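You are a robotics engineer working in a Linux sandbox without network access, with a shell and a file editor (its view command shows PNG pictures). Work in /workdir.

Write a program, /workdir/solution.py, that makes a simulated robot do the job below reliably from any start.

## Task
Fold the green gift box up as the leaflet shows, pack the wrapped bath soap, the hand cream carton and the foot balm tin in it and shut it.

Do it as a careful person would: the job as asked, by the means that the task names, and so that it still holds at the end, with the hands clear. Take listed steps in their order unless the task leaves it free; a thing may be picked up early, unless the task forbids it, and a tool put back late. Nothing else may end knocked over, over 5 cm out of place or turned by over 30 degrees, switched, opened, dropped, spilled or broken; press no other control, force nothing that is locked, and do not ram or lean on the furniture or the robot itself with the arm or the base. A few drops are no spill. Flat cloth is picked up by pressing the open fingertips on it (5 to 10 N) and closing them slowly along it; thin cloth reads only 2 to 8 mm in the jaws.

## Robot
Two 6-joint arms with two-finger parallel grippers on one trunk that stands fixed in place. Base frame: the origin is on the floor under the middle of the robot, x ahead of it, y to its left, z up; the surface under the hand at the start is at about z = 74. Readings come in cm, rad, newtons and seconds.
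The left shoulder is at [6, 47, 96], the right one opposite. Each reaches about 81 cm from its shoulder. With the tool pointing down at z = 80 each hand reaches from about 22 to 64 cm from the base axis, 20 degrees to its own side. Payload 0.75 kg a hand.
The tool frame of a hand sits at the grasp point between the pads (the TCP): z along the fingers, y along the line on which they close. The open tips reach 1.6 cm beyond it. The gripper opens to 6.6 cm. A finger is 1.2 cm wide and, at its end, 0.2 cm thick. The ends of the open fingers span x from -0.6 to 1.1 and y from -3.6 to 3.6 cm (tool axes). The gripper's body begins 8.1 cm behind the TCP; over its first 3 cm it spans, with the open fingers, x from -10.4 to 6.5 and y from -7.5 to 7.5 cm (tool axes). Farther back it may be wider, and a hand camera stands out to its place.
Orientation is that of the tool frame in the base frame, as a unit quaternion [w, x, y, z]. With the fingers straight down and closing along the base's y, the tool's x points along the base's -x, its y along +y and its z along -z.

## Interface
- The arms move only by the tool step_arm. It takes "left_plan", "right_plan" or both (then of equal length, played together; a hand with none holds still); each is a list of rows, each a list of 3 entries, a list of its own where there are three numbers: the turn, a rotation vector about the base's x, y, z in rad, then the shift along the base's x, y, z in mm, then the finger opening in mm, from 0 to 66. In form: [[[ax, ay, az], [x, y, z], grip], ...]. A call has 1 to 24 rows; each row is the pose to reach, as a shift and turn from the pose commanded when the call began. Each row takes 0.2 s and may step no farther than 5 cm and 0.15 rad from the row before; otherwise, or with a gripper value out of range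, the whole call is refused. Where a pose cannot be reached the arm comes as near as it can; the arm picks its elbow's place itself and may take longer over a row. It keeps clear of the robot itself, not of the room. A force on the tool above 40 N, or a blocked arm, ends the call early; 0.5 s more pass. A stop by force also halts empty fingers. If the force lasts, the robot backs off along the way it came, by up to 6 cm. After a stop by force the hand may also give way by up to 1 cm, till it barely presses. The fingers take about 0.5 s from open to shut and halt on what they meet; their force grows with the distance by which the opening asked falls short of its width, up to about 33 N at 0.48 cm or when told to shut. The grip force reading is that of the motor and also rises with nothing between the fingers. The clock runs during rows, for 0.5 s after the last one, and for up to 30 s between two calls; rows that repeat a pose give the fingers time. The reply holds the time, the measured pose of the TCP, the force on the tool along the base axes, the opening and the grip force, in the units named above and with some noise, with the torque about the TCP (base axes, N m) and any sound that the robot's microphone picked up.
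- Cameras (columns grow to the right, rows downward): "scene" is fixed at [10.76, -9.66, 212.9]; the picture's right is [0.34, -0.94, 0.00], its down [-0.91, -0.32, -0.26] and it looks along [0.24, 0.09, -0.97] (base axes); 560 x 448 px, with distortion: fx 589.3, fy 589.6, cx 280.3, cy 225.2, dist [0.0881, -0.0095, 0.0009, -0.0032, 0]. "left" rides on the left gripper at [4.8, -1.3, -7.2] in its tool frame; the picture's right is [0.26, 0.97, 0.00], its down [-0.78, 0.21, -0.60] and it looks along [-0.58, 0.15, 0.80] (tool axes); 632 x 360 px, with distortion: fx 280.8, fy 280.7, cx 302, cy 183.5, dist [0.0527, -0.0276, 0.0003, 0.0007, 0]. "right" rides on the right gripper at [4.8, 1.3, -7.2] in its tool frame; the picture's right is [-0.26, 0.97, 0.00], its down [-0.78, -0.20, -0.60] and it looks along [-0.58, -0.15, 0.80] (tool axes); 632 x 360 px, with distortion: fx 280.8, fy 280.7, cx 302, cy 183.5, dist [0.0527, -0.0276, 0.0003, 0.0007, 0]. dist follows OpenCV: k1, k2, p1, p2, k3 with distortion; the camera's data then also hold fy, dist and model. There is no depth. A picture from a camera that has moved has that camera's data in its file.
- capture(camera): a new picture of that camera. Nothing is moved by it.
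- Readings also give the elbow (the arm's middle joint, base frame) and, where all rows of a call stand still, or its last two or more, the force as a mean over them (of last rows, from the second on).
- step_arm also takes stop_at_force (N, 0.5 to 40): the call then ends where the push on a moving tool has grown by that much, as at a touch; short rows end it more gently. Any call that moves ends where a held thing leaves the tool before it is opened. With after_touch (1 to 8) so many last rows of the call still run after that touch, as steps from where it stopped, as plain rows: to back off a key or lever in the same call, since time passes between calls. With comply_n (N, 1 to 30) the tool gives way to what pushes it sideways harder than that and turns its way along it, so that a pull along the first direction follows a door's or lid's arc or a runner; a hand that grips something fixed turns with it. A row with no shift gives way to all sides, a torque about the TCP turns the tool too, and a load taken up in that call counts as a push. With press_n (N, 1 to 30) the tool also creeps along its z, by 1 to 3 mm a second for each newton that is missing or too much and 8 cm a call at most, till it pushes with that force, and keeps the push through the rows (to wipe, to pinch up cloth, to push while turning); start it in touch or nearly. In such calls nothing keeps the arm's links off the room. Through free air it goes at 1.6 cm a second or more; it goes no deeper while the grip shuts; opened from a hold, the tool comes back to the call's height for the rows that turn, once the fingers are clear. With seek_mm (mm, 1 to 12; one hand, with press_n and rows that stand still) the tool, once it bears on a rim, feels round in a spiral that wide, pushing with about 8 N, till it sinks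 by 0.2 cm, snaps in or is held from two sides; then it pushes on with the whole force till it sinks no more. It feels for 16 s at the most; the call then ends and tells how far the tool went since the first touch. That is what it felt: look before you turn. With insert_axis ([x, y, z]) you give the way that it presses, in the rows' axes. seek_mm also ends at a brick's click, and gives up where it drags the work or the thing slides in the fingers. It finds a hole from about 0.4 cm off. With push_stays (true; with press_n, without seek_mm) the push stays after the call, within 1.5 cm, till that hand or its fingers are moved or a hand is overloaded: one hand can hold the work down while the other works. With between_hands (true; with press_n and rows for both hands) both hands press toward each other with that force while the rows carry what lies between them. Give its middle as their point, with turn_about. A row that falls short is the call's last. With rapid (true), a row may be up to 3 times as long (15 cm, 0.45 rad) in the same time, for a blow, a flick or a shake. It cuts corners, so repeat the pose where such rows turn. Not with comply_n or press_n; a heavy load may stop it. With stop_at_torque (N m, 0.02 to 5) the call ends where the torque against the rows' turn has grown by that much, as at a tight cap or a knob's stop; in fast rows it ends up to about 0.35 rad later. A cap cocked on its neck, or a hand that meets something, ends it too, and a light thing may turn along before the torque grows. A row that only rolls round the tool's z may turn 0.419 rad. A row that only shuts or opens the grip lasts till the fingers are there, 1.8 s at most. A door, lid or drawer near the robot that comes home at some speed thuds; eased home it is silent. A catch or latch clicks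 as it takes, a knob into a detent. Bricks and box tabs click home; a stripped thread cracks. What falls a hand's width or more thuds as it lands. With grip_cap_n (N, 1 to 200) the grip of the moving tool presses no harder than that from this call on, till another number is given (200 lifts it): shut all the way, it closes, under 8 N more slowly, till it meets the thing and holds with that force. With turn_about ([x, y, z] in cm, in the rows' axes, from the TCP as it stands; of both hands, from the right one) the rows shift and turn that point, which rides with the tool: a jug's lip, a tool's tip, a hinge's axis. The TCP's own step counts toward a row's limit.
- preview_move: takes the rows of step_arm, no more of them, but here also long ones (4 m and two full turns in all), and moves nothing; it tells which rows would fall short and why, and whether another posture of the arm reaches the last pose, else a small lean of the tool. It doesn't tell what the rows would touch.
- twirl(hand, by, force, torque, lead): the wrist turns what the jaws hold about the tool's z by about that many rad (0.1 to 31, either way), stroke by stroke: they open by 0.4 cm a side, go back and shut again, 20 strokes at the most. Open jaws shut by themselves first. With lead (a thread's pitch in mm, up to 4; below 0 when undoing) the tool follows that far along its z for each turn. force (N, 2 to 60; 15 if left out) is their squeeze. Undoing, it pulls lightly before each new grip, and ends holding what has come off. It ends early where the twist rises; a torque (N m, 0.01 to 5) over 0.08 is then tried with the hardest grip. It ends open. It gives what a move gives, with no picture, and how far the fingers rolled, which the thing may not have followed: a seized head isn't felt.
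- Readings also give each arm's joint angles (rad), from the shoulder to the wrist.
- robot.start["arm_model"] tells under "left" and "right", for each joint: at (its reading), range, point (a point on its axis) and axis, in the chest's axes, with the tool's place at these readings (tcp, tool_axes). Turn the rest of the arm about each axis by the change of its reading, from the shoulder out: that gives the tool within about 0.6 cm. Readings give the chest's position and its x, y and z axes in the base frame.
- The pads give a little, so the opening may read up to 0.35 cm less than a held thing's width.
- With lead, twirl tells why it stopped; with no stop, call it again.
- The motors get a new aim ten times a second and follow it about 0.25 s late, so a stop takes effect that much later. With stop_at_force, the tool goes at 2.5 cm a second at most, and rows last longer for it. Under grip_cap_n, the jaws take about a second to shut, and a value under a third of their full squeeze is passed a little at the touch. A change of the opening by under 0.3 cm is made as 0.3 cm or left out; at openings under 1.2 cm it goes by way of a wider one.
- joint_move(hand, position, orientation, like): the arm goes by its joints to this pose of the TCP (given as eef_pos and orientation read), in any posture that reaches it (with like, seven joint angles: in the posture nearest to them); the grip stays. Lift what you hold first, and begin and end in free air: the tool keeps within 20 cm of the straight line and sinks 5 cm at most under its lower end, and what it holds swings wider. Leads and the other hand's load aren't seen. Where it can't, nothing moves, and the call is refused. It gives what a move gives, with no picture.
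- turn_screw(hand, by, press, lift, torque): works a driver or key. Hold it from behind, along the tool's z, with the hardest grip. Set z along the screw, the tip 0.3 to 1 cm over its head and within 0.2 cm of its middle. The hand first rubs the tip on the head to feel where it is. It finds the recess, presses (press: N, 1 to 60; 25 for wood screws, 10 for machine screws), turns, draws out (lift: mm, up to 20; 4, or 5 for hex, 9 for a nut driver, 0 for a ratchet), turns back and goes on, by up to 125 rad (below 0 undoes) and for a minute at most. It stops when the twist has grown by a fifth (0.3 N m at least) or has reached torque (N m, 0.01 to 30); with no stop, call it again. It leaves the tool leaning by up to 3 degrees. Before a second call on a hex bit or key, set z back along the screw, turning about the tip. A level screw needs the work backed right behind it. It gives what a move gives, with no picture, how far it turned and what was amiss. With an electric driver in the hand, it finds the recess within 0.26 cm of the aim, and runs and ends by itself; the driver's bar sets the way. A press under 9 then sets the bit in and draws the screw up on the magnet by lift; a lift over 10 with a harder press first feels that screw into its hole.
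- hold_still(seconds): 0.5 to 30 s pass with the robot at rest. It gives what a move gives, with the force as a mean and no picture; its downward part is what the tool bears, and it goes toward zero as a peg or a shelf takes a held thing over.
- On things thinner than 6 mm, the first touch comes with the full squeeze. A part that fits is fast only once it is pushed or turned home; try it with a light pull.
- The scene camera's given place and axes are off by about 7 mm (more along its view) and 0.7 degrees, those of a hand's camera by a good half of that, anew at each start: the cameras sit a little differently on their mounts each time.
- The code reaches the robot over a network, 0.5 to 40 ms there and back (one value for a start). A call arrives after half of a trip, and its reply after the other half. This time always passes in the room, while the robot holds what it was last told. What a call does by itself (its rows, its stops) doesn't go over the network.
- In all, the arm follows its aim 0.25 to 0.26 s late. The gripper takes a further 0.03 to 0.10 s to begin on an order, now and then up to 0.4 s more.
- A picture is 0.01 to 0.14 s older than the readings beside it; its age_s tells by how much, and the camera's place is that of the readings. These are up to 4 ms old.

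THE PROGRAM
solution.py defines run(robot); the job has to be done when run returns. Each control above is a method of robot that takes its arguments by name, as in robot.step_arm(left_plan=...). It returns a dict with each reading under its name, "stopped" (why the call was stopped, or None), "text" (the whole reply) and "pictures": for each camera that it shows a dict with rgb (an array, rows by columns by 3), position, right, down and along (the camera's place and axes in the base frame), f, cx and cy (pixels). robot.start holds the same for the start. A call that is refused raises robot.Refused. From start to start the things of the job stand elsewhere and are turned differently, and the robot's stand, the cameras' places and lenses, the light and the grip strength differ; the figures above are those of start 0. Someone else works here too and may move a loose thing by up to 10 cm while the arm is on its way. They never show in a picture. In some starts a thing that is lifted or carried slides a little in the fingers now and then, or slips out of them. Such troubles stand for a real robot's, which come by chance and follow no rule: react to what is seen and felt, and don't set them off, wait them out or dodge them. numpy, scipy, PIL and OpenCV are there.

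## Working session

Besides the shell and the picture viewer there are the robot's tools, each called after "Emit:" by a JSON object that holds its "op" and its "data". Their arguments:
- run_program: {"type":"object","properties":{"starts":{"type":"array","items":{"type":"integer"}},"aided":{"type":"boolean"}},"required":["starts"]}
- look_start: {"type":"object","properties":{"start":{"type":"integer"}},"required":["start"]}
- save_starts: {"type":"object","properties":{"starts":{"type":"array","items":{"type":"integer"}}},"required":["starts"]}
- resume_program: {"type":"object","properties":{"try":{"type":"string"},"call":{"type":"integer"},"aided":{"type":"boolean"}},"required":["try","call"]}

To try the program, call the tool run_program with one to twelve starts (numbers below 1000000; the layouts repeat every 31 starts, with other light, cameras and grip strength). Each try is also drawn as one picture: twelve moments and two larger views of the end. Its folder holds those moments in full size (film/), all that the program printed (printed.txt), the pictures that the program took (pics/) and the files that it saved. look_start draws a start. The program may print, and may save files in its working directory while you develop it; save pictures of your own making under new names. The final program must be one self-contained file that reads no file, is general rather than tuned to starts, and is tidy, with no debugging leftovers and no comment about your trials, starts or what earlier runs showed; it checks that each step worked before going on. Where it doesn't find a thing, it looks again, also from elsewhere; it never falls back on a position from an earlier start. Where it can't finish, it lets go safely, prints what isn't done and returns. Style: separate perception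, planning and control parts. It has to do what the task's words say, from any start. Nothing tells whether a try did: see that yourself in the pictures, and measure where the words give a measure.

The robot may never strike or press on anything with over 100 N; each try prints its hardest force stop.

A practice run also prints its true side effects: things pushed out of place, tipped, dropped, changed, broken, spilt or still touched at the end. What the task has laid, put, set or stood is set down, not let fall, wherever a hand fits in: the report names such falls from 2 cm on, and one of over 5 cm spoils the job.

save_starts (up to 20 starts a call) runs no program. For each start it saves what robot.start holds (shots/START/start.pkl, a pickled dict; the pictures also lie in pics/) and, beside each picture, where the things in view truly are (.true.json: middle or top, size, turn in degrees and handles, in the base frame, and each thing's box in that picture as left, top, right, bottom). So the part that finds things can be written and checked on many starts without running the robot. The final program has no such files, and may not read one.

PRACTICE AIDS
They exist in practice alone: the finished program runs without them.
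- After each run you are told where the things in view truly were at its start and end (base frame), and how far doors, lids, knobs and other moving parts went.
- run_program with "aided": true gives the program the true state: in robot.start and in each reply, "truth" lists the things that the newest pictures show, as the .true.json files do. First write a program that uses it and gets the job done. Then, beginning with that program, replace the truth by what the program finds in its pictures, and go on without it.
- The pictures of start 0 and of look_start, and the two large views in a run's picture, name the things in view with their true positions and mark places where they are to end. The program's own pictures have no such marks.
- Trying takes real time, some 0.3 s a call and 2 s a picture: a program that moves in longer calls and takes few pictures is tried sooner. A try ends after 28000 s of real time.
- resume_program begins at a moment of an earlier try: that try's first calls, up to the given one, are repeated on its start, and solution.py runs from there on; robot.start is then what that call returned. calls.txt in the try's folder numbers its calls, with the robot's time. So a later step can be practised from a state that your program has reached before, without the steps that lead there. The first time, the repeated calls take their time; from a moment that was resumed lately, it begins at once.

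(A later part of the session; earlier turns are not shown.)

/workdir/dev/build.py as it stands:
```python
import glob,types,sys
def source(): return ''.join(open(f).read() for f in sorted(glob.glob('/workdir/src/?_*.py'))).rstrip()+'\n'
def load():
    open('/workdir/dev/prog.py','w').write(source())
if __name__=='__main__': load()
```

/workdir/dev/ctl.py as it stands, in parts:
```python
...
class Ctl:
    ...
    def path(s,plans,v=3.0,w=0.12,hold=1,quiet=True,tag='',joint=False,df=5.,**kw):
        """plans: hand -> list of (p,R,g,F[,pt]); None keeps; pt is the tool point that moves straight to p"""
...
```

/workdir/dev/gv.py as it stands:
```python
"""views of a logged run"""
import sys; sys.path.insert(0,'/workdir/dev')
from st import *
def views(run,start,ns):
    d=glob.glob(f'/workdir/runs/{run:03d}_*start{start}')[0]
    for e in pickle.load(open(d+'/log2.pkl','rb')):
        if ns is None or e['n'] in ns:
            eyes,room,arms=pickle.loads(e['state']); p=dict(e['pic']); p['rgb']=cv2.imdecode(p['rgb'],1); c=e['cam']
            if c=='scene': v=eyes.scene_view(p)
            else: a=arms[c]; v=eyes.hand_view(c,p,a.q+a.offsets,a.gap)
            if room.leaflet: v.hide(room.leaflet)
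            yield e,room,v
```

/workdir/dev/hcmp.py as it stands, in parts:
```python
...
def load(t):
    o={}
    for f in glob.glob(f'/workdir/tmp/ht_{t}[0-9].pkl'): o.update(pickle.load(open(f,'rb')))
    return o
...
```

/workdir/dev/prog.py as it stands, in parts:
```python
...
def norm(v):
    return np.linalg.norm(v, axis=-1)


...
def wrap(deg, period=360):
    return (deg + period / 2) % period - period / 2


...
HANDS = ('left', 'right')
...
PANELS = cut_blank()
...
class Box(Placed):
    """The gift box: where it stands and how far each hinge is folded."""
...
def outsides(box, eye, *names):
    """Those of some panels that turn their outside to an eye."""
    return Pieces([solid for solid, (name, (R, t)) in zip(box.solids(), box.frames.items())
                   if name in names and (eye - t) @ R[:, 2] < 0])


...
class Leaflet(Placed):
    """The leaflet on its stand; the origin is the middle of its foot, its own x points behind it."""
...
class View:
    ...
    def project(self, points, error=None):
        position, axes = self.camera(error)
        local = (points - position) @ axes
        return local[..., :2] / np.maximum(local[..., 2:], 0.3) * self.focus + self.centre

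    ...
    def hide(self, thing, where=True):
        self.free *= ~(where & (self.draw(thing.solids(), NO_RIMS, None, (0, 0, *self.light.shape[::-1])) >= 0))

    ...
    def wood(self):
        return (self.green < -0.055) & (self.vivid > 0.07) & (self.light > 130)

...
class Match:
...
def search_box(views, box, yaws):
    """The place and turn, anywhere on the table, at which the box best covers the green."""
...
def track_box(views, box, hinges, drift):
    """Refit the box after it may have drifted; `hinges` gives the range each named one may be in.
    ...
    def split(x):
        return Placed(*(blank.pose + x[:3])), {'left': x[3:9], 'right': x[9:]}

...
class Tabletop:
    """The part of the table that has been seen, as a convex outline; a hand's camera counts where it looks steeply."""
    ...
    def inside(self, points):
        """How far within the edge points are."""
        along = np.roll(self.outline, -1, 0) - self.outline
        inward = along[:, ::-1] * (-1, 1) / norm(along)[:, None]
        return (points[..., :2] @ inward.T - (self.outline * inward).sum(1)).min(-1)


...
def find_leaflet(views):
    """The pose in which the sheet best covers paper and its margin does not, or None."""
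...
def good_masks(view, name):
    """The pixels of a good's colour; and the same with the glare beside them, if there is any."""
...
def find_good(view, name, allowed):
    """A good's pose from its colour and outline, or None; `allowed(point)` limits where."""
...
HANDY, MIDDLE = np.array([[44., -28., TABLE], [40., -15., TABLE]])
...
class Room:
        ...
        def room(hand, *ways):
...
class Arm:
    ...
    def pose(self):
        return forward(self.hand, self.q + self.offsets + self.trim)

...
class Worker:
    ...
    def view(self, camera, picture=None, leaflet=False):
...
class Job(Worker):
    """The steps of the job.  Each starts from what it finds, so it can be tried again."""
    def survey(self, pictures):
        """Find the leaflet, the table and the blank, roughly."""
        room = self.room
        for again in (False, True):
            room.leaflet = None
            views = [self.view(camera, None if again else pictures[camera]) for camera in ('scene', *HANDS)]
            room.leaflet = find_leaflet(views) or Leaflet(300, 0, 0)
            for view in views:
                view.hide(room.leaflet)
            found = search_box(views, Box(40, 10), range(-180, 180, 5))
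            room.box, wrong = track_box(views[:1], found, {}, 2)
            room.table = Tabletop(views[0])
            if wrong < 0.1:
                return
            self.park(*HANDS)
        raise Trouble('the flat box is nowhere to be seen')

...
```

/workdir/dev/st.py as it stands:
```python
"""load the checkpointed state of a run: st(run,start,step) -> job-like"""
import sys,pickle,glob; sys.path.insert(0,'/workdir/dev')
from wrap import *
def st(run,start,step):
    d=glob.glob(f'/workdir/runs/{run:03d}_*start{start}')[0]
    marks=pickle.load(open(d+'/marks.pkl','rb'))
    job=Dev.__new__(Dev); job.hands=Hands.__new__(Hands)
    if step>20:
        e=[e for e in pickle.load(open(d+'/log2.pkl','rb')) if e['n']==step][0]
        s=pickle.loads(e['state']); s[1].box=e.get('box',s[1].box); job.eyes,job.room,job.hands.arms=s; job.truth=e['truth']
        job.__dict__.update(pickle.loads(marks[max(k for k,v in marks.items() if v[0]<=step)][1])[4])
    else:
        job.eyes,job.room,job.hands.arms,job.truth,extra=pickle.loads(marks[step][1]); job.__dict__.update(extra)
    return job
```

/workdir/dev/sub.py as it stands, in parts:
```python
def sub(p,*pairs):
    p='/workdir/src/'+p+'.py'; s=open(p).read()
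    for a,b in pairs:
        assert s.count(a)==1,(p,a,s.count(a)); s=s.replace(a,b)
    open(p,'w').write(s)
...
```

View /workdir/tmp/v.png

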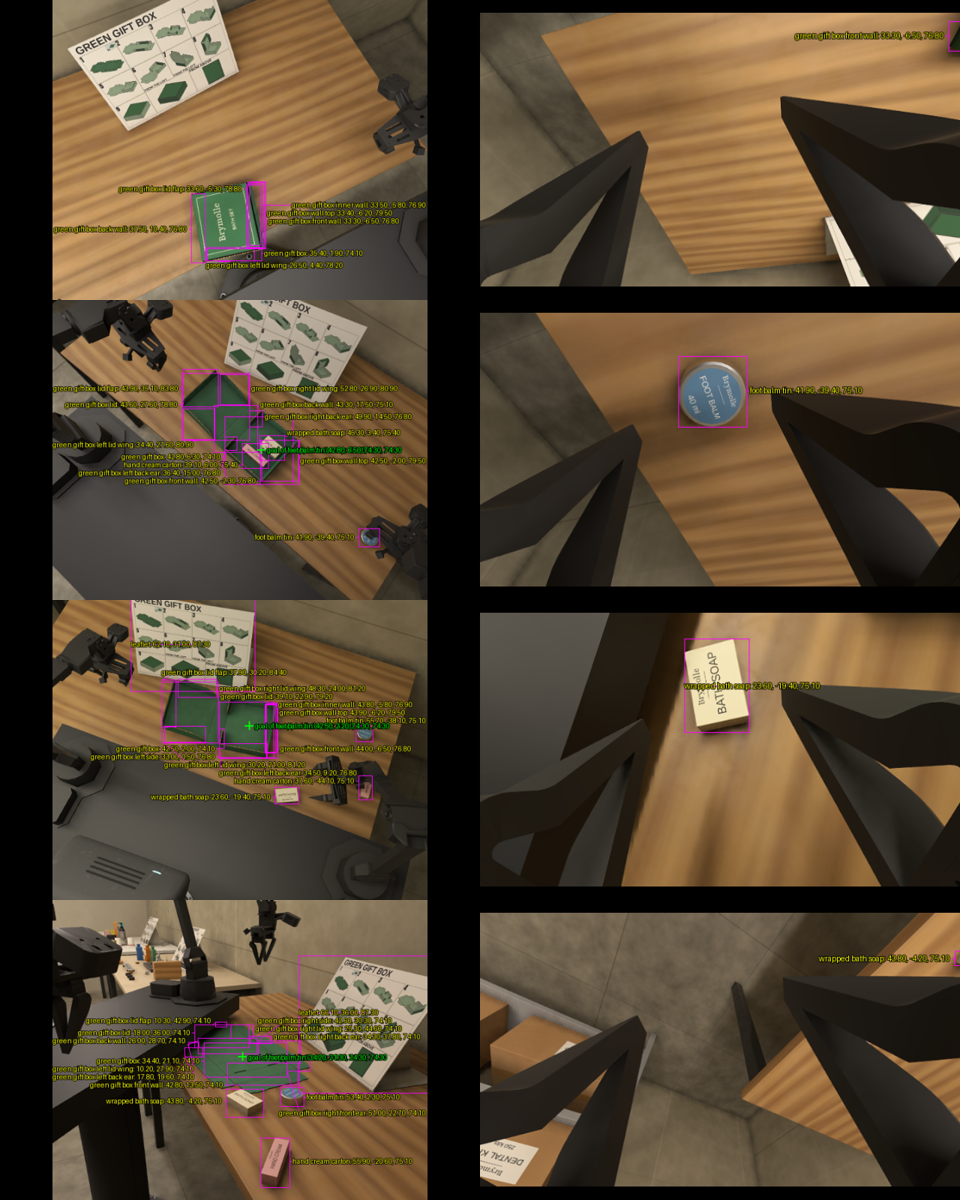

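```bash
cd /workdir && cat src/c_see.py; ls shots | wc -l
```

```text
# ---------------------------------------------------------------- perception

NO_RIMS = np.zeros((0, 4, 3))
GLARE = 560
CARD_COLOUR = np.array([0.283, 0.42, 0.297])
LEFT_MOUNT = (np.array([4.83, -1.28, -7.2]),
              np.array([[0.2563, -0.7757, -0.5768], [0.9666, 0.2057, 0.1528], [0.0002, -0.5967, 0.8025]]))
MOUNTS = {'left': LEFT_MOUNT,
          'right': (LEFT_MOUNT[0] * [1, -1, 1], LEFT_MOUNT[1] * np.outer([1, -1, 1], [-1, 1, 1]))}


def doubt(cm, deg):
    """Standard deviations of a pose's shift and rotation vector."""
    return np.r_[[cm] * 3, [np.radians(deg)] * 3]


def camera_pose(picture):
    return np.array(picture['position']), np.c_[picture['right'], picture['down'], picture['along']]


def colour_gains(pictures):
    """Channel gains that give the card its known colour, or None if no card shows."""
    rgb = np.vstack([p['rgb'][::3, ::3].reshape(-1, 3) for p in pictures]).astype(float)
    card = rgb[(rgb[:, 1] - rgb[:, 0] > 0.085 * (rgb.sum(1) + 15)) & (rgb[:, 1] > 60)]
    if len(card) < 100:
        return None
    return CARD_COLOUR / np.median(card / card.sum(1, keepdims=True), axis=0)


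class View:
    """An undistorted picture, the colours of its pixels and the camera that took it.

    `error` is a small move of the camera about `pivot` that a fit may find, and `doubt`
    says how large it is expected to be.  A hand camera's pivot is the tool's point.
    """

    def __init__(self, picture, gains, position, axes, pivot=None, shrink=1):
        K = np.array([[picture['f'], 0, picture['cx']], [0, picture['fy'], picture['cy']], [0, 0, 1.]])
        rgb = cv2.undistort(np.asarray(picture['rgb']), K, np.array(picture['dist'], float))
        rgb = cv2.resize(rgb.astype(np.float32), None, fx=1 / shrink, fy=1 / shrink, interpolation=cv2.INTER_AREA)
        self.focus, self.centre = np.diag(K)[:2] / shrink, (K[:2, 2] + 0.5) / shrink - 0.5
        self.position, self.axes = position, axes
        self.pivot = position if pivot is None else pivot
        self.error, self.doubt = np.zeros(6), np.zeros(6)
        red, green, blue = np.moveaxis(cv2.GaussianBlur(rgb, (0, 0), 0.5) * np.float32(gains), -1, 0)
        self.light = red + green + blue + 15
        self.green = (green - red) / self.light
        self.yellow = (red + green - 2 * blue) / 2 / self.light
        self.vivid = 0.476 * self.green + 0.879 * self.yellow
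        self.free = np.ones(self.light.shape, np.float32)

    def camera(self, error=None):
        error = self.error if error is None else error
        R = from_rotvec(error[3:])
        return self.pivot + error[:3] + R @ (self.position - self.pivot), R @ self.axes

    def project(self, points, error=None):
        position, axes = self.camera(error)
        local = (points - position) @ axes
        return local[..., :2] / np.maximum(local[..., 2:], 0.3) * self.focus + self.centre

    def on_level(self, pixels, z=TABLE):
        """Where the rays of these pixels meet a level plane."""
        position, axes = self.camera()
        flat = (np.asarray(pixels, float) - self.centre) / self.focus
        rays = np.concatenate([flat, np.ones_like(flat[..., :1])], -1) @ axes.T
        return position + rays * (z - position[2]) / np.minimum(rays[..., 2:], -0.05)

    def hide_fingers(self, R, gap):
        """Leave out what the fingers cover, since they mirror the colours around them."""
        finger = np.array([(-0.3, -0.1, 1.7), (0.95, -0.1, 1.7), (0.95, 0.35, 1.7), (-0.3, 0.35, 1.7),
                           (-1.6, 0, -1.9), (1.6, 0, -1.4), (1.6, 1.6, -1.4), (-1.6, 2, -1.9),
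                           (-3.2, 0, -5), (-3.2, 5, -5), (2.6, 4.5, -4.5), (2.2, 0, -4.5)])
        for side in (-1, 1):
            points = self.pivot + ((finger + Y * gap / 20) * (1, side, 1)) @ R.T
            cv2.fillConvexPoly(self.free, cv2.convexHull(self.project(points).astype(np.int32)), 0)

    def hide(self, thing, where=True):
        self.free *= ~(where & (self.draw(thing.solids(), NO_RIMS, None, (0, 0, *self.light.shape[::-1])) >= 0))

    def card_evidence(self):
        """Per pixel: +1 for green card to -1 for table or cut edge, and how much that counts."""
        return (np.clip((self.green - 0.005) / 0.09, -1, 1),
                np.clip((self.vivid - 0.06) / 0.025, 0, 1) * np.clip(self.light / 30 - 2, 0, 1) * self.free)

    def wood(self):
        return (self.green < -0.055) & (self.vivid > 0.07) & (self.light > 130)

    def draw(self, solids, rims, error, window):
        """The picture these pieces would give within a window: +1 on them, -1 beside them."""
        fine, (x0, y0, x1, y1) = 3, window
        position, axes = self.camera(error)
        canvas = np.zeros(((y1 - y0) * fine, (x1 - x0) * fine), np.uint8)

        def pixels(local):
            spots = local[..., :2] / local[..., 2:] * self.focus + self.centre - (x0, y0)
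            return np.round(((spots + 0.5) * fine - 0.5) * 8).astype(np.int32)

        for solid in solids:
            a = (solid - position) @ axes
            if a[..., 2].min() < 1:
                b = np.roll(a, 1, axis=1)
                cut = (a[..., 2] < 1) != (b[..., 2] < 1)
                share = (1 - a[cut][:, 2:]) / (b[cut] - a[cut])[:, 2:]
                a = np.vstack([a[a[..., 2] >= 1], a[cut] + share * (b[cut] - a[cut])])
            if a.size:
                cv2.fillConvexPoly(canvas, cv2.convexHull(pixels(a.reshape(-1, 3))), 255, shift=3)
        local = (rims - position) @ axes
        cv2.fillPoly(canvas, list(pixels(local[local[..., 2].min(1) > 1])), 0, shift=3)
        return cv2.resize(canvas, (x1 - x0, y1 - y0), interpolation=cv2.INTER_AREA).astype(np.float32) / 127.5 - 1


class Match:
    """Compares drawings of one thing with the evidence in one view."""

    def __init__(self, view, evidence, thing, border):
        self.view = view
        points = np.vstack([solid.reshape(-1, 3) for solid in thing.solids()])
        spots, size = view.project(points), np.array(view.light.shape[::-1])
        x0, y0 = np.clip(spots.min(0) - border, 0, size - 8).astype(int)
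        x1, y1 = np.clip(spots.max(0) + border, (x0 + 8, y0 + 8), size).astype(int)
        self.window = (x0, y0, x1, y1)
        self.seen, self.weight = (layer[y0:y1, x0:x1].astype(np.float32) for layer in evidence)
        self.range = np.percentile(norm(points - view.position), 20)

    def sight(self, thing):
        return thing.rims_in_sight(self.view.camera()[0]) if isinstance(thing, Box) else None

    def residual(self, thing, sight, error=None, blur=0.7):
        rims = NO_RIMS if sight is None else thing.rims()[sight]
        drawn = cv2.GaussianBlur(self.view.draw(thing.solids(), rims, error, self.window), (0, 0), 0.7)
        misfit = (drawn - self.seen) * self.weight
        if blur >= 2:
            misfit = cv2.resize(misfit, None, fx=1 / blur, fy=1 / blur, interpolation=cv2.INTER_AREA)
        return cv2.GaussianBlur(misfit, (0, 0), 1.2 if blur >= 2 else blur).ravel()

    def cost(self, thing):
        """The misfit, as an area at the thing's distance."""
        return float(np.square(self.residual(thing, self.sight(thing)) * self.range / self.view.focus[0]).sum())


def wrong_share(matches, thing):
    """The share of the thing's area on which drawings and pictures disagree; 1 if it is hardly seen."""
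    areas = [(m.weight * (m.seen > 0)).sum() for m in matches]
    shares = [(np.abs(m.residual(thing, m.sight(thing))) > 1.2).sum() / area
              for m, area in zip(matches, areas) if area > 40]
    return np.mean(shares) if shares else 1.


def align(matches, build, spread, lever, blurs):
    """Fit the numbers x of a thing `build(x)`, and the views' errors, to the pictures.

    x starts from zero with standard deviations `spread`; a unit of x moves the thing's
    edges by about `lever` cm.  Returns x and the information matrix of the whole fit.
    """
    count = len(spread)
    sigma = np.concatenate([spread] + [np.maximum(m.view.doubt, 1e-7) for m in matches])
    x = np.concatenate([np.zeros(count)] + [m.view.error for m in matches])
    for blur in blurs:
        information, pull = np.diag(sigma ** -2.), -x / sigma ** 2 * (sigma > 1e-6)
        thing = build(x[:count])
        for i, match in enumerate(matches):
            own = np.arange(6) + count + 6 * i
            columns = [k for k in [*range(count), *own] if sigma[k] > 1e-6]
            sight, step = match.sight(thing), 0.6 * max(blur, 1) * match.range / match.view.focus[0]
            levers = np.r_[lever, np.tile([1, 1, 1] + [match.range] * 3, len(matches))]

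            def residual(k=0, by=0.):
                z = x + by * (np.arange(len(x)) == k)
                return match.residual(build(z[:count]) if by and k < count else thing, sight, z[own], blur)

            J = np.array([(residual(k, step / levers[k]) - residual(k, -step / levers[k])) * levers[k] / 2 / step
                          for k in columns], float)
            information[np.ix_(columns, columns)] += 0.15 * J @ J.T
            pull[columns] -= 0.15 * J @ residual()
        x = x + np.linalg.solve(information, pull)
        for i, match in enumerate(matches):
            match.view.error = x[count + 6 * i:count + 6 * i + 6]
    return x[:count], information


def fit_pose(matches, thing, cm, deg, blurs):
    x, _ = align(matches, lambda x: thing.moved(thing.pose + x), [cm, cm, deg], [1, 1, 0.2], blurs)
    return thing.moved(thing.pose + x)


def search_box(views, box, yaws):
    """The place and turn, anywhere on the table, at which the box best covers the green."""
    xs, ys = np.arange(-20., 100), np.arange(-80., 100)
    grid = np.stack(np.meshgrid(xs, ys, [TABLE]), -1)[:, :, 0]
    plans = [cv2.remap(np.multiply(*view.card_evidence()).astype(np.float32),
                       view.project(grid).astype(np.float32), None, cv2.INTER_LINEAR) for view in views]
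    best = []
    for yaw in yaws:
        cover = 0
        for view, plan in zip(views, plans):
            stamp = np.zeros((101, 101), np.float32)
            for solid in box.moved((*box.pose[:2], yaw)).solids():
                shadow = view.on_level(view.project(solid.reshape(-1, 3)))[:, :2] - box.pose[:2] + 50
                cv2.fillConvexPoly(stamp, cv2.convexHull(np.round(shadow * 8).astype(np.int32)), 1, shift=3)
            cover = cover + cv2.filter2D(plan, -1, stamp, borderType=cv2.BORDER_CONSTANT)
        _, score, _, (column, row) = cv2.minMaxLoc(cover)
        best.append((score, xs[column], ys[row], yaw))
    return box.moved(max(best)[1:])


def track_box(views, box, hinges, drift):
    """Refit the box after it may have drifted; `hinges` gives the range each named one may be in.

    The first view is the scene camera's.  Also returns the share of the green that does not fit.
    """
    def cost(box):
        return sum(match.cost(box) for match in matches)

    def scanned(box):
        if any(PANELS[name].parent in names for name in names) and len(names) < 4:
            coarse = itertools.product(*[np.arange(*hinges[name], 3. + 6 * len(names)) for name in names])
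            box = min([box] + [box.folded(dict(zip(names, angles))) for angles in coarse], key=cost)
        for name in names * min(len(names), 2):
            box = min([box.folded({name: angle}) for angle in np.arange(*hinges[name], 3.)], key=cost)
        return box

    def fitted(box):
        def build(x):
            return Box(*(box.pose + x[:3]), {**box.angles, **{n: box.angles[n] + d for n, d in zip(names, x[3:])}})

        set_errors(np.zeros((len(views), 6)))
        x, _ = align(matches, build, [0.5, 0.5, 1.5] + [6] * len(names), [1, 1, 0.2] + [0.1] * len(names),
                     (4, 3, 2, 2, 1, 1, 0.7))
        return cost(build(x)), build(x), [view.error for view in views]

    def set_errors(errors):
        for view, error in zip(views, errors):
            view.error = error

    set_errors(np.zeros((len(views), 6)))
    matches, names = [Match(view, view.card_evidence(), box, 40) for view in views], list(hinges)
    box = fit_pose(matches[:1], box, drift, 3 * drift, (6, 3, 3, 2) if drift > 1 else (3, 2))
    guesses, fits = [scanned(box), box], []
    for guess in guesses:
        if not any(all(abs(guess.angles[name] - fit[1].angles[name]) < 7 for name in names) for fit in fits):
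            fits.append(fitted(guess))
        _, box, errors = min(fits, key=lambda fit: fit[0])
        set_errors(errors)
        if guess is guesses[1] and len(views) > 1 and len(guesses) < 3:
            guesses.append(scanned(box))
    return box, wrong_share(matches, box)


def find_lid(view, box):
    """The angle of the half-shut lid, from the front, where its bent flap is lit and the inside dark; or None."""
    view.hide(outsides(box, view.position, 'front wall', 'wall top'))
    green = (view.green > 0.05) & (view.free > 0)
    lit = binary_opening(green & (view.light > max(0.5 * np.percentile(np.r_[view.light[green], 0], 90), 80)),
                         np.ones((5, 5)))
    patches, count = label(lit)
    flap = patches == 1 + np.argmax(np.bincount(patches.ravel(), minlength=count + 2)[1:])
    match = Match(view, (2. * flap - 1, view.free), box, 200)
    covers = {angle: outsides(box.folded({'lid': angle}), view.position, 'lid', 'lid flap') for angle in range(40, 76)}
    angle = min(covers, key=lambda angle: match.cost(covers[angle]))
    return angle if flap.sum() > 400 and wrong_share([match], covers[angle]) < 0.35 else None


def find_mount(hand, pictures, gap):
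    """How a hand camera really sits, from the edges of the fingers in its pictures."""
    inner, inner_root = np.array([-0.14, -0.05, 1.61]), np.array([-1.38, 0.29, -1.9])
    outer, outer_root = np.array([0.81, 0.23, 1.61]), np.array([1.44, 1.45, -1.4])
    edges = [(inner, inner_root, np.linspace(0.06, 0.95, 10)), (outer, outer_root, np.linspace(0.06, 0.8, 10)),
             (inner, np.array([0.81, -0.04, 1.61]), np.linspace(0.25, 0.75, 4))]
    middle = (inner + inner_root + outer + outer_root) / 4
    spots, ahead, within = np.moveaxis(np.array([
        (np.array([a + (b - a) * t, a + (b - a) * (t + 0.01), middle]) + Y * gap / 20) * (1, side, 1)
        for side in (1, -1) for a, b, shares in edges for t in shares]), 1, 0)
    views = [View(picture, np.ones(3), *MOUNTS[hand]) for picture in pictures]
    lights, view, sigma = [gaussian_filter(v.light / 3, 0.6) for v in views], views[0], doubt(0.35, 0.23)
    for reach in (28, 20, 10, 5, 3, 3):
        pixels = view.project(spots)
        normals = (view.project(ahead) - pixels)[:, ::-1] * (1, -1)
        normals *= (np.sign(((pixels - view.project(within)) * normals).sum(1)) / norm(normals))[:, None]
        steps = np.arange(-reach, reach + 0.01, 0.5)
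        lines = pixels[:, None] + steps[:, None] * normals[:, None]
        found = []
        for light in lights:
            level = map_coordinates(light, [lines[..., 1], lines[..., 0]], order=1, mode='nearest')
            rise = level[:, 2:] - level[:, :-2]
            peak = (rise / (level[:, 1:-1] + 20)).argmax(1)[:, None]
            weight = np.maximum(rise, 0) ** 2 * (np.abs(np.arange(rise.shape[1]) - peak) < 4) + 1e-9
            found.append((weight @ steps[1:-1] / weight.sum(1), np.take_along_axis(rise, peak, 1)[:, 0] > 4))

        def misfit(error):
            shift = ((view.project(spots, error) - pixels) * normals).sum(1)
            return np.concatenate([(shift - edge) * clear * 2 for edge, clear in found] + [error / sigma])

        view.error = least_squares(misfit, view.error, loss='soft_l1', f_scale=2, x_scale=sigma).x
    return view.camera()


def sight_tool(view, R, blank):
    """The tool's pose in the flat blank's axes as one picture gives it, with a weight matrix."""
    view.doubt = doubt(1.5, 5)
    match = Match(view, view.card_evidence(), blank, 80)
    _, information = align([match], lambda x: blank, [], [], (14, 14, 10, 10, 6, 6, 3, 3, 2, 1, 1, 0.7))
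    if wrong_share([match], blank) > 0.03:
        return None
    spread = np.linalg.inv(information) + np.diag(doubt(0.12, 0.25) ** 2)
    return (blank.to_local(view.pivot + view.error[:3]), blank.R.T @ from_rotvec(view.error[3:]) @ R,
            np.linalg.cholesky(np.linalg.inv(spread)).T)


def solve_offsets(sightings, blank):
    """The joints' zero errors and the blank's pose that agree best with all sightings."""
    sigma = np.r_[1.5, 1.5, 1., np.tile(np.radians([4, 2.3, 2.3, 6, 3, 6]), 2)]

    def split(x):
        return Placed(*(blank.pose + x[:3])), {'left': x[3:9], 'right': x[9:]}

    def misfit(x):
        place, offsets = split(x)
        errors = [x / sigma]
        for hand, q, (p_seen, R_seen, weight) in sightings:
            p, R = forward(hand, q + offsets[hand])
            errors.append(weight @ np.r_[p - place.to_base(p_seen), to_rotvec(R @ (place.R @ R_seen).T)])
        return np.concatenate(errors)

    place, offsets = split(least_squares(misfit, np.zeros(15), loss='soft_l1', f_scale=1.5, x_scale=sigma).x)
    return blank.moved(place.pose), offsets


def blobs(mask, closing):
    """The outlines of a mask's patches, the largest first."""
    mask = cv2.morphologyEx(mask.astype(np.uint8), cv2.MORPH_CLOSE, np.ones((closing, closing), np.uint8))
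    return sorted(cv2.findContours(mask, cv2.RETR_EXTERNAL, cv2.CHAIN_APPROX_NONE)[0], key=cv2.contourArea)[::-1]


def filled(view, outline):
    return cv2.fillConvexPoly(np.zeros(view.light.shape, np.float32), cv2.convexHull(outline), 1)


class Tabletop:
    """The part of the table that has been seen, as a convex outline; a hand's camera counts where it looks steeply."""

    def __init__(self, scene, *hand_views):
        patches = []
        for view in (scene, *hand_views):
            top = binary_opening((view.wood() | (view.green > 0.08)) & (view.free > 0), np.ones((5, 5)))
            for outline in blobs(top, 3):
                if cv2.contourArea(outline) > 2500:
                    spots = view.on_level(np.argwhere(view.wood() & top & (filled(view, outline) > 0))[:, ::-1])
                    steep = norm((spots - view.position) * FLAT) < 1.7 * (view.position[2] - TABLE)
                    patches.append(spots if view is scene else spots[steep])
        spots = np.vstack([patch[:, :2] for patch in patches if len(patch) and np.median(patch[:, 0]) > 20])
        self.outline = cv2.convexHull(spots.astype(np.float32))[:, 0].astype(float)

    def inside(self, points):
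        """How far within the edge points are."""
        along = np.roll(self.outline, -1, 0) - self.outline
        inward = along[:, ::-1] * (-1, 1) / norm(along)[:, None]
        return (points[..., :2] @ inward.T - (self.outline * inward).sum(1)).min(-1)


def pale(view):
    """Pixels that are as light as paper, judged by the table's wood."""
    paper = 1.2 * np.median(view.light[view.wood()]) if view.wood().any() else 400
    return (view.light > paper) & (np.abs(view.green + 0.015) < 0.04) & (view.yellow < 0.115)


def find_leaflet(views):
    """The pose in which the sheet best covers paper and its margin does not, or None."""
    def patch(across, heights):
        return np.array([(z * Leaflet.SLOPE - (z == 0) * 1.2, y, z) for y in across for z in heights])

    sheet = patch(np.linspace(-20, 20, 13), (1, 2.5, 8, 14, 20, 25))
    margin = np.vstack([patch(np.linspace(-20, 20, 21), (0,)), patch((-22.2, 22.2), np.linspace(1, 25, 12))])
    points, shares = np.vstack([sheet, margin]), np.r_[[1 / len(sheet)] * len(sheet), [-1 / len(margin)] * len(margin)]
    papers = [cv2.morphologyEx(pale(v).astype(np.float32), cv2.MORPH_CLOSE, np.ones((9, 9))) for v in views]
    best, reach = np.array([68., 8., 0.]), np.array([32., 52., 60.])
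    for step, blur in ((2.5, 4), (1., 2), (0.4, 1)):
        axes = [np.arange(-r, r + 0.01, s) + b for b, r, s in zip(best, reach, (step, step, 3 * step))]
        poses = np.stack(np.meshgrid(*axes), -1).reshape(-1, 3).astype(np.float32)
        spots = points @ np.swapaxes(turn(UP, poses[:, 2]), 1, 2) + np.c_[poses[:, :2], [TABLE] * len(poses)][:, None]
        score = 0
        for view, paper in zip(views, papers):
            evidence = cv2.GaussianBlur((paper - view.wood()) * view.free, (0, 0), blur)
            score += cv2.remap(evidence, view.project(spots).astype(np.float32), None, cv2.INTER_LINEAR) @ shares
        best, reach = poses[score.argmax()], 2 * np.array([step, step, 3 * step])
    return Leaflet(*best) if score.max() > 0.6 else None


def good_masks(view, name):
    """The pixels of a good's colour; and the same with the glare beside them, if there is any."""
    if name == 'tin':
        mask = (view.yellow < -0.035) & (view.green > 0.015) & (view.light > 120)
    elif name == 'carton':
        mask = (view.green < -0.015 - np.maximum(view.vivid, 0.015)) & (view.vivid < 0.045) & (view.light > 170)
    else:
        mask = pale(view) & (view.yellow > 0.03)
    mask = binary_opening(mask & (view.free > 0), np.ones((2, 2)))
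    glare = (view.light > GLARE) & (view.vivid < 0.03) & (view.free > 0)
    grown = binary_propagation(mask, mask=mask | glare)
    return [mask, grown] if grown.sum() > 1.1 * mask.sum() else [mask]


def find_good(view, name, allowed):
    """A good's pose from its colour and outline, or None; `allowed(point)` limits where."""
    closing = max(3, int(0.9 * view.focus[0] / (view.position[2] - TABLE)))
    found = []
    for outline in (outline for mask in good_masks(view, name) for outline in blobs(mask, closing)[:8]):
        top = view.on_level(outline[:, 0], TABLE + GOOD_HEIGHT)[:, :2].astype(np.float32)
        middle, (a, b), yaw = cv2.minAreaRect(top)
        good = Good(name, *middle, yaw if a > b else yaw + 90)
        if not 0.35 < a * b / good.length / good.width < 3 or not allowed(good.origin):
            continue
        patch = filled(view, outline)
        around = (cv2.dilate(patch, np.ones((4 * closing + 1,) * 2)) - patch) * view.free * (view.light > 100)
        if (around * (view.wood() | (view.green > 0.05))).sum() < 0.3 * around.sum():
            continue
        evidence = (2 * patch - 1, np.maximum(patch, (view.vivid > 0.07) | (name == 'tin')) * view.free)
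        match = Match(view, evidence, good, 25)
        for shade in (0, GOOD_HEIGHT)[:1 + (name == 'soap')]:
            fit = fit_pose([match], Good(name, *good.pose, shade), 3, 1e-7 if name == 'tin' else 30, (3, 3, 2, 2, 1, 1))
            found.append((wrong_share([match], fit), fit))
    share, good = min(found, key=lambda f: f[0], default=(1, None))
    return good if share < 0.2 else None


class Eyes:
    """What is known of the cameras; turns their pictures into views."""

    def __init__(self, pictures):
        self.scene = camera_pose(pictures['scene'])
        self.mounts, self.gains = dict(MOUNTS), dict.fromkeys(pictures, np.ones(3))
        for camera, picture in pictures.items():
            self.balance(camera, [picture])

    def balance(self, camera, pictures):
        gains = colour_gains(pictures)
        if gains is not None:
            self.gains[camera] = gains

    def scene_view(self, picture):
        return View(picture, self.gains['scene'], *self.scene)

    def hand_view(self, hand, picture, q, gap):
        (p, R), (position, axes) = forward(hand, q), self.mounts[hand]
        view = View(picture, self.gains[hand], p + R @ position, R @ axes, pivot=p, shrink=2)
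        view.hide_fingers(R, gap)
        view.doubt = doubt(0.25, 0.5)
        return view

    def calibrate(self, shots, scene, blank, leaflet):
        """From pictures of the flat blank, find the cameras' places; returns the blank and the joints' errors.

        Each shot is a hand, its joint readings and its picture, taken with open fingers.
        """
        for hand in HANDS:
            pictures = [picture for taker, _, picture in shots if taker == hand]
            self.balance(hand, pictures)
            self.mounts[hand] = find_mount(hand, pictures, 66)
        offsets = dict.fromkeys(HANDS, np.zeros(6))
        for _ in range(3):
            sightings = []
            for hand, q, picture in shots:
                view = self.hand_view(hand, picture, q + offsets[hand], 66)
                view.hide(leaflet)
                sighting = sight_tool(view, forward(hand, q + offsets[hand])[1], blank)
                sightings += [(hand, q, sighting)] if sighting else []
            blank, offsets = solve_offsets(sightings, blank)
        if min(sum(taker == hand for taker, *_ in sightings) for hand in HANDS) < 3:
            raise Setback('the hand cameras do not show the flat box clearly')
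        scene.doubt = doubt(0.8, 0.7)
        align([Match(scene, scene.card_evidence(), blank, 40)], lambda x: blank, [], [], (6, 6, 3, 3, 2, 1, 1, 0.7))
        self.scene = scene.camera()
        return blank, offsets


31
```

Emit:
{"op": "save_starts", "data": {"starts": [397,1000,1001,1002,1003,1004,1005,1006,1007,1008,1009,1010,1011,1012,1013,1014,1015,1016,1017,1018]}}

```text
shots/397: start.pkl, pics/000_scene.true.json, pics/000_right.true.json, pics/000_left.true.json
shots/1000: start.pkl, pics/000_scene.true.json, pics/000_right.true.json, pics/000_left.true.json
shots/1001: start.pkl, pics/000_scene.true.json, pics/000_right.true.json, pics/000_left.true.json
shots/1002: start.pkl, pics/000_scene.true.json, pics/000_right.true.json, pics/000_left.true.json
shots/1003: start.pkl, pics/000_scene.true.json, pics/000_right.true.json, pics/000_left.true.json
shots/1004: start.pkl, pics/000_scene.true.json, pics/000_right.true.json, pics/000_left.true.json
shots/1005: start.pkl, pics/000_scene.true.json, pics/000_right.true.json, pics/000_left.true.json
shots/1006: start.pkl, pics/000_scene.true.json, pics/000_right.true.json, pics/000_left.true.json
shots/1007: start.pkl, pics/000_scene.true.json, pics/000_right.true.json, pics/000_left.true.json
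shots/1008: start.pkl, pics/000_scene.true.json, pics/000_right.true.json, pics/000_left.true.json
shots/1009: start.pkl, pics/000_scene.true.json, pics/000_right.true.json, pics/000_left.true.json
shots/1010: start.pkl, pics/000_scene.true.json, pics/000_right.true.json, pics/000_left.true.json
shots/1011: start.pkl, pics/000_scene.true.json, pics/000_right.true.json, pics/000_left.true.json
shots/1012: start.pkl, pics/000_scene.true.json, pics/000_right.true.json, pics/000_left.true.json
shots/1013: start.pkl, pics/000_scene.true.json, pics/000_right.true.json, pics/000_left.true.json
shots/1014: start.pkl, pics/000_scene.true.json, pics/000_right.true.json, pics/000_left.true.json
shots/1015: start.pkl, pics/000_scene.true.json, pics/000_right.true.json, pics/000_left.true.json
shots/1016: start.pkl, pics/000_scene.true.json, pics/000_right.true.json, pics/000_left.true.json
shots/1017: start.pkl, pics/000_scene.true.json, pics/000_right.true.json, pics/000_left.true.json
shots/1018: start.pkl, pics/000_scene.true.json, pics/000_right.true.json, pics/000_left.true.json
```

```bash
cd /workdir && ls dev; sed -n 1,200p src/b_model.py | grep -n "^def \|^class \|^[A-Z_, ]* = " | cut -c1-150
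```

```text
__pycache__
aided.py
build.py
ctl.py
feas.py
feas2.py
goods.py
gtest.py
gv.py
hcmp.py
herr.py
htest.py
lg.sh
lib.py
lidtest.py
looks.py
model.py
ov.py
prog.py
replay.py
rs.sh
sh.sh
skills.py
solution_v0.py
st.py
stub.py
sub.py
tlook.py
tpull.py
traw.py
tshut.py
tstick.py
tswing.py
ttest.py
ttilt.py
v2.py
view.py
vis.py
wrap.py
3:HANDS = ('left', 'right')
4:OTHER = {'left': 'right', 'right': 'left'}
5:MIRROR = {'left': -1, 'right': 1}
6:SHOULDER = {'left': np.array([6., 47., 96.]), 'right': np.array([6., -47., 96.])}
7:UPPER_ARM, ELBOW_OFFSET, FOREARM, HAND_LENGTH = np.hypot(30, 6), np.arctan2(6, 30), 30., 20.
8:JOINT_LOW = np.array([-3.054, -1.815, ELBOW_OFFSET + 0.15, -3.054, 0.15, -3.054])
9:JOINT_HIGH = np.array([3.054, 1.222, 3.107, 3.054, 2.155, 3.054])
10:SAG = np.radians([0, -1.5, -0.42, 0, -0.1, 0])
11:SAG_PER_NEWTON = np.radians([0, 0.12, 0, 0, 0, 0])
12:STAND_FRONT, STAND_TOP = 17.4, 88.
15:def forward(hand, q):
20:    R = forearm @ spin(UP, m * q[3]) @ spin(Y, q[4]) @ spin(UP, m * q[5])
25:def inverse(hand, p, R):
37:    M = np.swapaxes(spin(UP, base) @ spin(Y, fore), -1, -2) @ R
44:def jacobian(hand, q, point=ZERO):
51:def fingertip(side=0, gap=0):
56:TIPS = fingertip()
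59:def hand_balls(hand, gap):
69:def arm_balls(hand, p, R, gap):
80:CARD = 0.28
84:def cut_blank():
112:def cut_rims(panels):
128:PANELS = cut_blank()
129:RIMS = cut_rims(PANELS)
132:class Placed:
149:class Box(Placed):
```

```bash
cd /workdir && python3 - <<'EOF'
import pickle,glob,numpy as np,json
np.set_printoptions(precision=0,suppress=True)
for s in [397,25,1017,1000,8,1001,9,1002,10,1003,11,1004,12]:
    d=pickle.load(open(f'shots/{s}/start.pkl','rb')); p=d['pictures']['scene']
    print(s,s%31,np.array(p['position']),np.round(p['along'],2).tolist(),round(p['f']),p['rgb'].shape, np.array(d['left_eef_pos']))
EOF
cat dev/gtest.py | head -40
```

```text
397 25 [ 67. -68. 117.] [-0.32, 0.86, -0.39] 518 (448, 560, 3) [49. 34. 97.]
25 25 [  80. -100.  124.] [-0.33, 0.89, -0.32] 589 (448, 560, 3) [42. 25. 99.]
1017 25 [ 64. -72. 108.] [-0.29, 0.91, -0.29] 558 (448, 560, 3) [ 35.  23. 107.]
1000 8 [ -5.  -9. 211.] [0.3, 0.17, -0.94] 589 (448, 560, 3) [ 42.  34. 106.]
8 8 [  7.  10. 181.] [0.29, 0.02, -0.96] 589 (448, 560, 3) [ 31.  17. 107.]
1001 9 [ 38.  72. 151.] [0.11, -0.67, -0.74] 398 (448, 560, 3) [35.  5. 99.]
9 9 [ 28.  25. 179.] [0.13, -0.25, -0.96] 393 (448, 560, 3) [ 29.   2. 103.]
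1002 10 [ -3.  -3. 179.] [0.36, 0.01, -0.93] 488 (448, 560, 3) [29.  1. 94.]
10 10 [  9. -12. 184.] [0.24, 0.1, -0.96] 386 (448, 560, 3) [ 35.   5. 101.]
1003 11 [-12.   6. 207.] [0.41, -0.09, -0.91] 589 (448, 560, 3) [35.  6. 99.]
11 11 [  0.  -1. 175.] [0.41, -0.08, -0.91] 494 (448, 560, 3) [35.  4. 99.]
1004 12 [ 11. -12. 181.] [0.24, 0.14, -0.96] 405 (448, 560, 3) [ 28.   8. 105.]
12 12 [  7.  -1. 181.] [0.33, -0.06, -0.94] 505 (448, 560, 3) [35.  5. 97.]
"""goods finder on logged views: old vs new"""
import sys; sys.path.insert(0,'/workdir/dev'); sys.path.insert(0,'/workdir/tmp')
from gv import *
import prog_old
def test(run,start):
    for e,room,v in views(run,start,None):
        if e['tag'] or not room.table or e['n']<32: continue
        v.hide(Outsides(room.box, v.position, *PANELS), v.green > 0.05)
        for n,full in NAMES.items():
            t=e['truth'].get(full)
            if not t or t['n']!=e['n'] or t['centre'][2]>75.6: continue
            c=np.array(t['centre']); px=v.project(c+[0,0,1.1]); H,W=v.light.shape
            if not(10<px[0]<W-10 and 10<px[1]<H-10) or v.free[int(px[1]),int(px[0])]==0 or (e['cam']!='scene' and norm(c-v.position)>26): continue
            out=[]
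            for m in (prog_old,prog):
                g=m.find_good(v,n,lambda p:norm((p-c)[:2])<14)
                out.append(-1 if g is None else norm(g.pose[:2]-c[:2]))
            yield (start,e['n'],e['cam'],n,*np.round(out,1))
if __name__=='__main__':
    R=[]
    for a in sys.argv[1:]:
        for d in glob.glob(f'/workdir/runs/{a}*'):
            r=re.search(r'(\d+)_start(\d+)',d); R+=test(int(r[1]),int(r[2]))
    for cam in ('scene','hand'):
        for n in NAMES:
            A=np.array([r[4:] for r in R if r[3]==n and (r[2]=='scene')==(cam=='scene')])
            print(cam,n,len(A),'miss',(A<0).sum(0),'>1.3',(A>1.3).sum(0),'med',np.median(A,0))
    for r in R:
        if abs(r[4]-r[5])>0.4 or (r[2]!='scene' and not 0<=r[5]<1): print(*r)
```

Emit:
{"op": "save_starts", "data": {"starts": [1019,1020,1021,1022,1023,1024,1025,1026,1027,1028,1029,1030,1048,1079,1110,1141,1172,1203,1234,1265]}}

```text
shots/1019: start.pkl, pics/000_scene.true.json, pics/000_right.true.json, pics/000_left.true.json
shots/1020: start.pkl, pics/000_scene.true.json, pics/000_right.true.json, pics/000_left.true.json
shots/1021: start.pkl, pics/000_scene.true.json, pics/000_right.true.json, pics/000_left.true.json
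shots/1022: start.pkl, pics/000_scene.true.json, pics/000_right.true.json, pics/000_left.true.json
shots/1023: start.pkl, pics/000_scene.true.json, pics/000_right.true.json, pics/000_left.true.json
shots/1024: start.pkl, pics/000_scene.true.json, pics/000_right.true.json, pics/000_left.true.json
shots/1025: start.pkl, pics/000_scene.true.json, pics/000_right.true.json, pics/000_left.true.json
shots/1026: start.pkl, pics/000_scene.true.json, pics/000_right.true.json, pics/000_left.true.json
shots/1027: start.pkl, pics/000_scene.true.json, pics/000_right.true.json, pics/000_left.true.json
shots/1028: start.pkl, pics/000_scene.true.json, pics/000_right.true.json, pics/000_left.true.json
shots/1029: start.pkl, pics/000_scene.true.json, pics/000_right.true.json, pics/000_left.true.json
shots/1030: start.pkl, pics/000_scene.true.json, pics/000_right.true.json, pics/000_left.true.json
shots/1048: start.pkl, pics/000_scene.true.json, pics/000_right.true.json, pics/000_left.true.json
shots/1079: start.pkl, pics/000_scene.true.json, pics/000_right.true.json, pics/000_left.true.json
shots/1110: start.pkl, pics/000_scene.true.json, pics/000_right.true.json, pics/000_left.true.json
shots/1141: start.pkl, pics/000_scene.true.json, pics/000_right.true.json, pics/000_left.true.json
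shots/1172: start.pkl, pics/000_scene.true.json, pics/000_right.true.json, pics/000_left.true.json
shots/1203: start.pkl, pics/000_scene.true.json, pics/000_right.true.json, pics/000_left.true.json
shots/1234: start.pkl, pics/000_scene.true.json, pics/000_right.true.json, pics/000_left.true.json
shots/1265: start.pkl, pics/000_scene.true.json, pics/000_right.true.json, pics/000_left.true.json
```

```bash
cd /workdir && cat > dev/svtest.py <<'EOF'
import sys; sys.path.insert(0,'/workdir/dev')
import pickle,glob,json,time,numpy as np
from prog import *
np.set_printoptions(precision=1,suppress=True,linewidth=200)
class Fake:
    Refused=RuntimeError
    def __init__(s,d): s.start=d
def truth(s):
    T={}
    for c in HANDS+('scene',):
        j=json.load(open(f'/workdir/shots/{s}/pics/000_{c}.true.json'))
        for t in (j if isinstance(j,list) else j['things']): T[t['name']]=t
    return T
if __name__=='__main__':
  for s in sorted(map(int,sys.argv[1:] or [x.split('/')[-1] for x in glob.glob('/workdir/shots/*')]),key=lambda s:(s%31,s)):
    d=pickle.load(open(f'/workdir/shots/{s}/start.pkl','rb')); job=Job(Fake(d)); T=truth(s); room=job.room
    views=[job.view(c,d['pictures'][c]) for c in ('scene',*HANDS)]
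    room.leaflet=find_leaflet(views) or Leaflet(300,0,0)
    for v in views: v.hide(room.leaflet)
    t=T.get('green gift box'); tp=np.r_[t['centre'][:2],t['yaw']] if t else np.zeros(3)
    found=search_box(views,Box(40,10),range(-180,180,5))
    other=search_box(views,Box(40,10),found.pose[2]+np.arange(135,226,5))
    o=f'{s} L{s%31} z{views[0].position[2]:.0f}'; W=[]
    for g in (found,other):
        b,w=track_box(views[:1],g,{},2); e=b.pose-tp; e[2]=wrap(e[2],360); o+=f' {e} w{w:.3f}'; W.append((w,norm(e)))
    L=T.get('leaflet')
    if W[0][1]>4 or W[0][0]>0.02 or W[1][0]<2.5*W[0][0]+0.01: print(o,room.leaflet.pose,L and L['centre'])
EOF
time python3 dev/svtest.py
```

```text
1012 L20 z180 [  2.4  13.8 178.8] w0.066 [ 0.3 -1.   0. ] w0.000 [62.5 27.  -4.2] None
397 L25 z117 [ -11.2    9.4 -179.3] w0.057 [ 0.3 -0.1 -0.4] w0.000 [58.5 30.3 37.5] [66.1, 36.0, 87.3]
1018 L26 z210 [  2.1  13.8 178.8] w0.079 [ 2.2 -1.  -0.8] w0.000 [69.9 18.5 -1.8] None
real	1m39.119s
user	1m52.308s
sys	0m5.708s
```

```bash
cd /workdir && cat > tmp/e.py <<'EOF'
import sys; sys.path.insert(0,'dev')
from sub import *
sub('g_job',
("""            found = search_box(views, Box(40, 10), range(-180, 180, 5))
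            room.box, wrong = track_box(views[:1], found, {}, 2)
            room.table = Tabletop(views[0])
            if wrong < 0.1:
""",
"""            found = search_box(views, Box(40, 10), range(-180, 180, 5))
            reversed_ = search_box(views, found, wrap(found.pose[2] + np.arange(135, 226, 5), 360))
            room.box, wrong = min((track_box(views[:1], box, {}, 2) for box in (found, reversed_)), key=lambda f: f[1])
            room.table = Tabletop(views[0])
            if wrong < (0.1 if again else 0.03):
"""))
EOF
python3 tmp/e.py; cat dev/gv.py | head -30; grep -n "def wrap" -A3 src/a_head.py
```

```text
"""views of a logged run"""
import sys; sys.path.insert(0,'/workdir/dev')
from st import *
def views(run,start,ns):
    d=glob.glob(f'/workdir/runs/{run:03d}_*start{start}')[0]
    for e in pickle.load(open(d+'/log2.pkl','rb')):
        if ns is None or e['n'] in ns:
            eyes,room,arms=pickle.loads(e['state']); p=dict(e['pic']); p['rgb']=cv2.imdecode(p['rgb'],1); c=e['cam']
            if c=='scene': v=eyes.scene_view(p)
            else: a=arms[c]; v=eyes.hand_view(c,p,a.q+a.offsets,a.gap)
            if room.leaflet: v.hide(room.leaflet)
            yield e,room,v
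59:def wrap(deg, period=360):
60-    return (deg + period / 2) % period - period / 2
61-
62-
```

```bash
cd /workdir && python3 dev/build.py && cat > tmp/t.py <<'EOF'
import sys; sys.path.insert(0,'/workdir/dev')
from gv import *
for e,room,v in views(139,396,[633]):
    v.hide(outsides(room.box, v.position, *PANELS), v.green > 0.05)
    print(e['cam'],np.median(v.light[v.wood()]))
    ms=good_masks(v,'soap'); print([m.sum() for m in ms])
    px=v.project(np.array([23.6,-19.4,76.2])).astype(int); print(px,[np.round(np.median(l[px[1]-8:px[1]+8,px[0]-8:px[0]+8]),3) for l in (v.light,v.green,v.yellow,v.vivid)])
    im=cv2.imdecode(e['pic']['rgb'],1)[...,::-1]
    o=np.dstack([ms[0]*255,v.wood()*255,(1-v.free)*255]).astype(np.uint8)
    cv2.imwrite('tmp/v.png',np.hstack([im,cv2.resize(o,im.shape[1::-1])]))
    print(room.table.inside(np.array([23.6,-19.4])), norm(np.array([23.6,-19.4,74])-MIDDLE))
    print(find_good(v,'soap',lambda p:True))
EOF
python3 tmp/t.py
```

```text
right 325.51956
[np.int64(1762)]
[151  45] [np.float32(624.711), np.float32(-0.016), np.float32(0.056), np.float32(0.042)]
5.200745331491891 16.9799882214329
None
```

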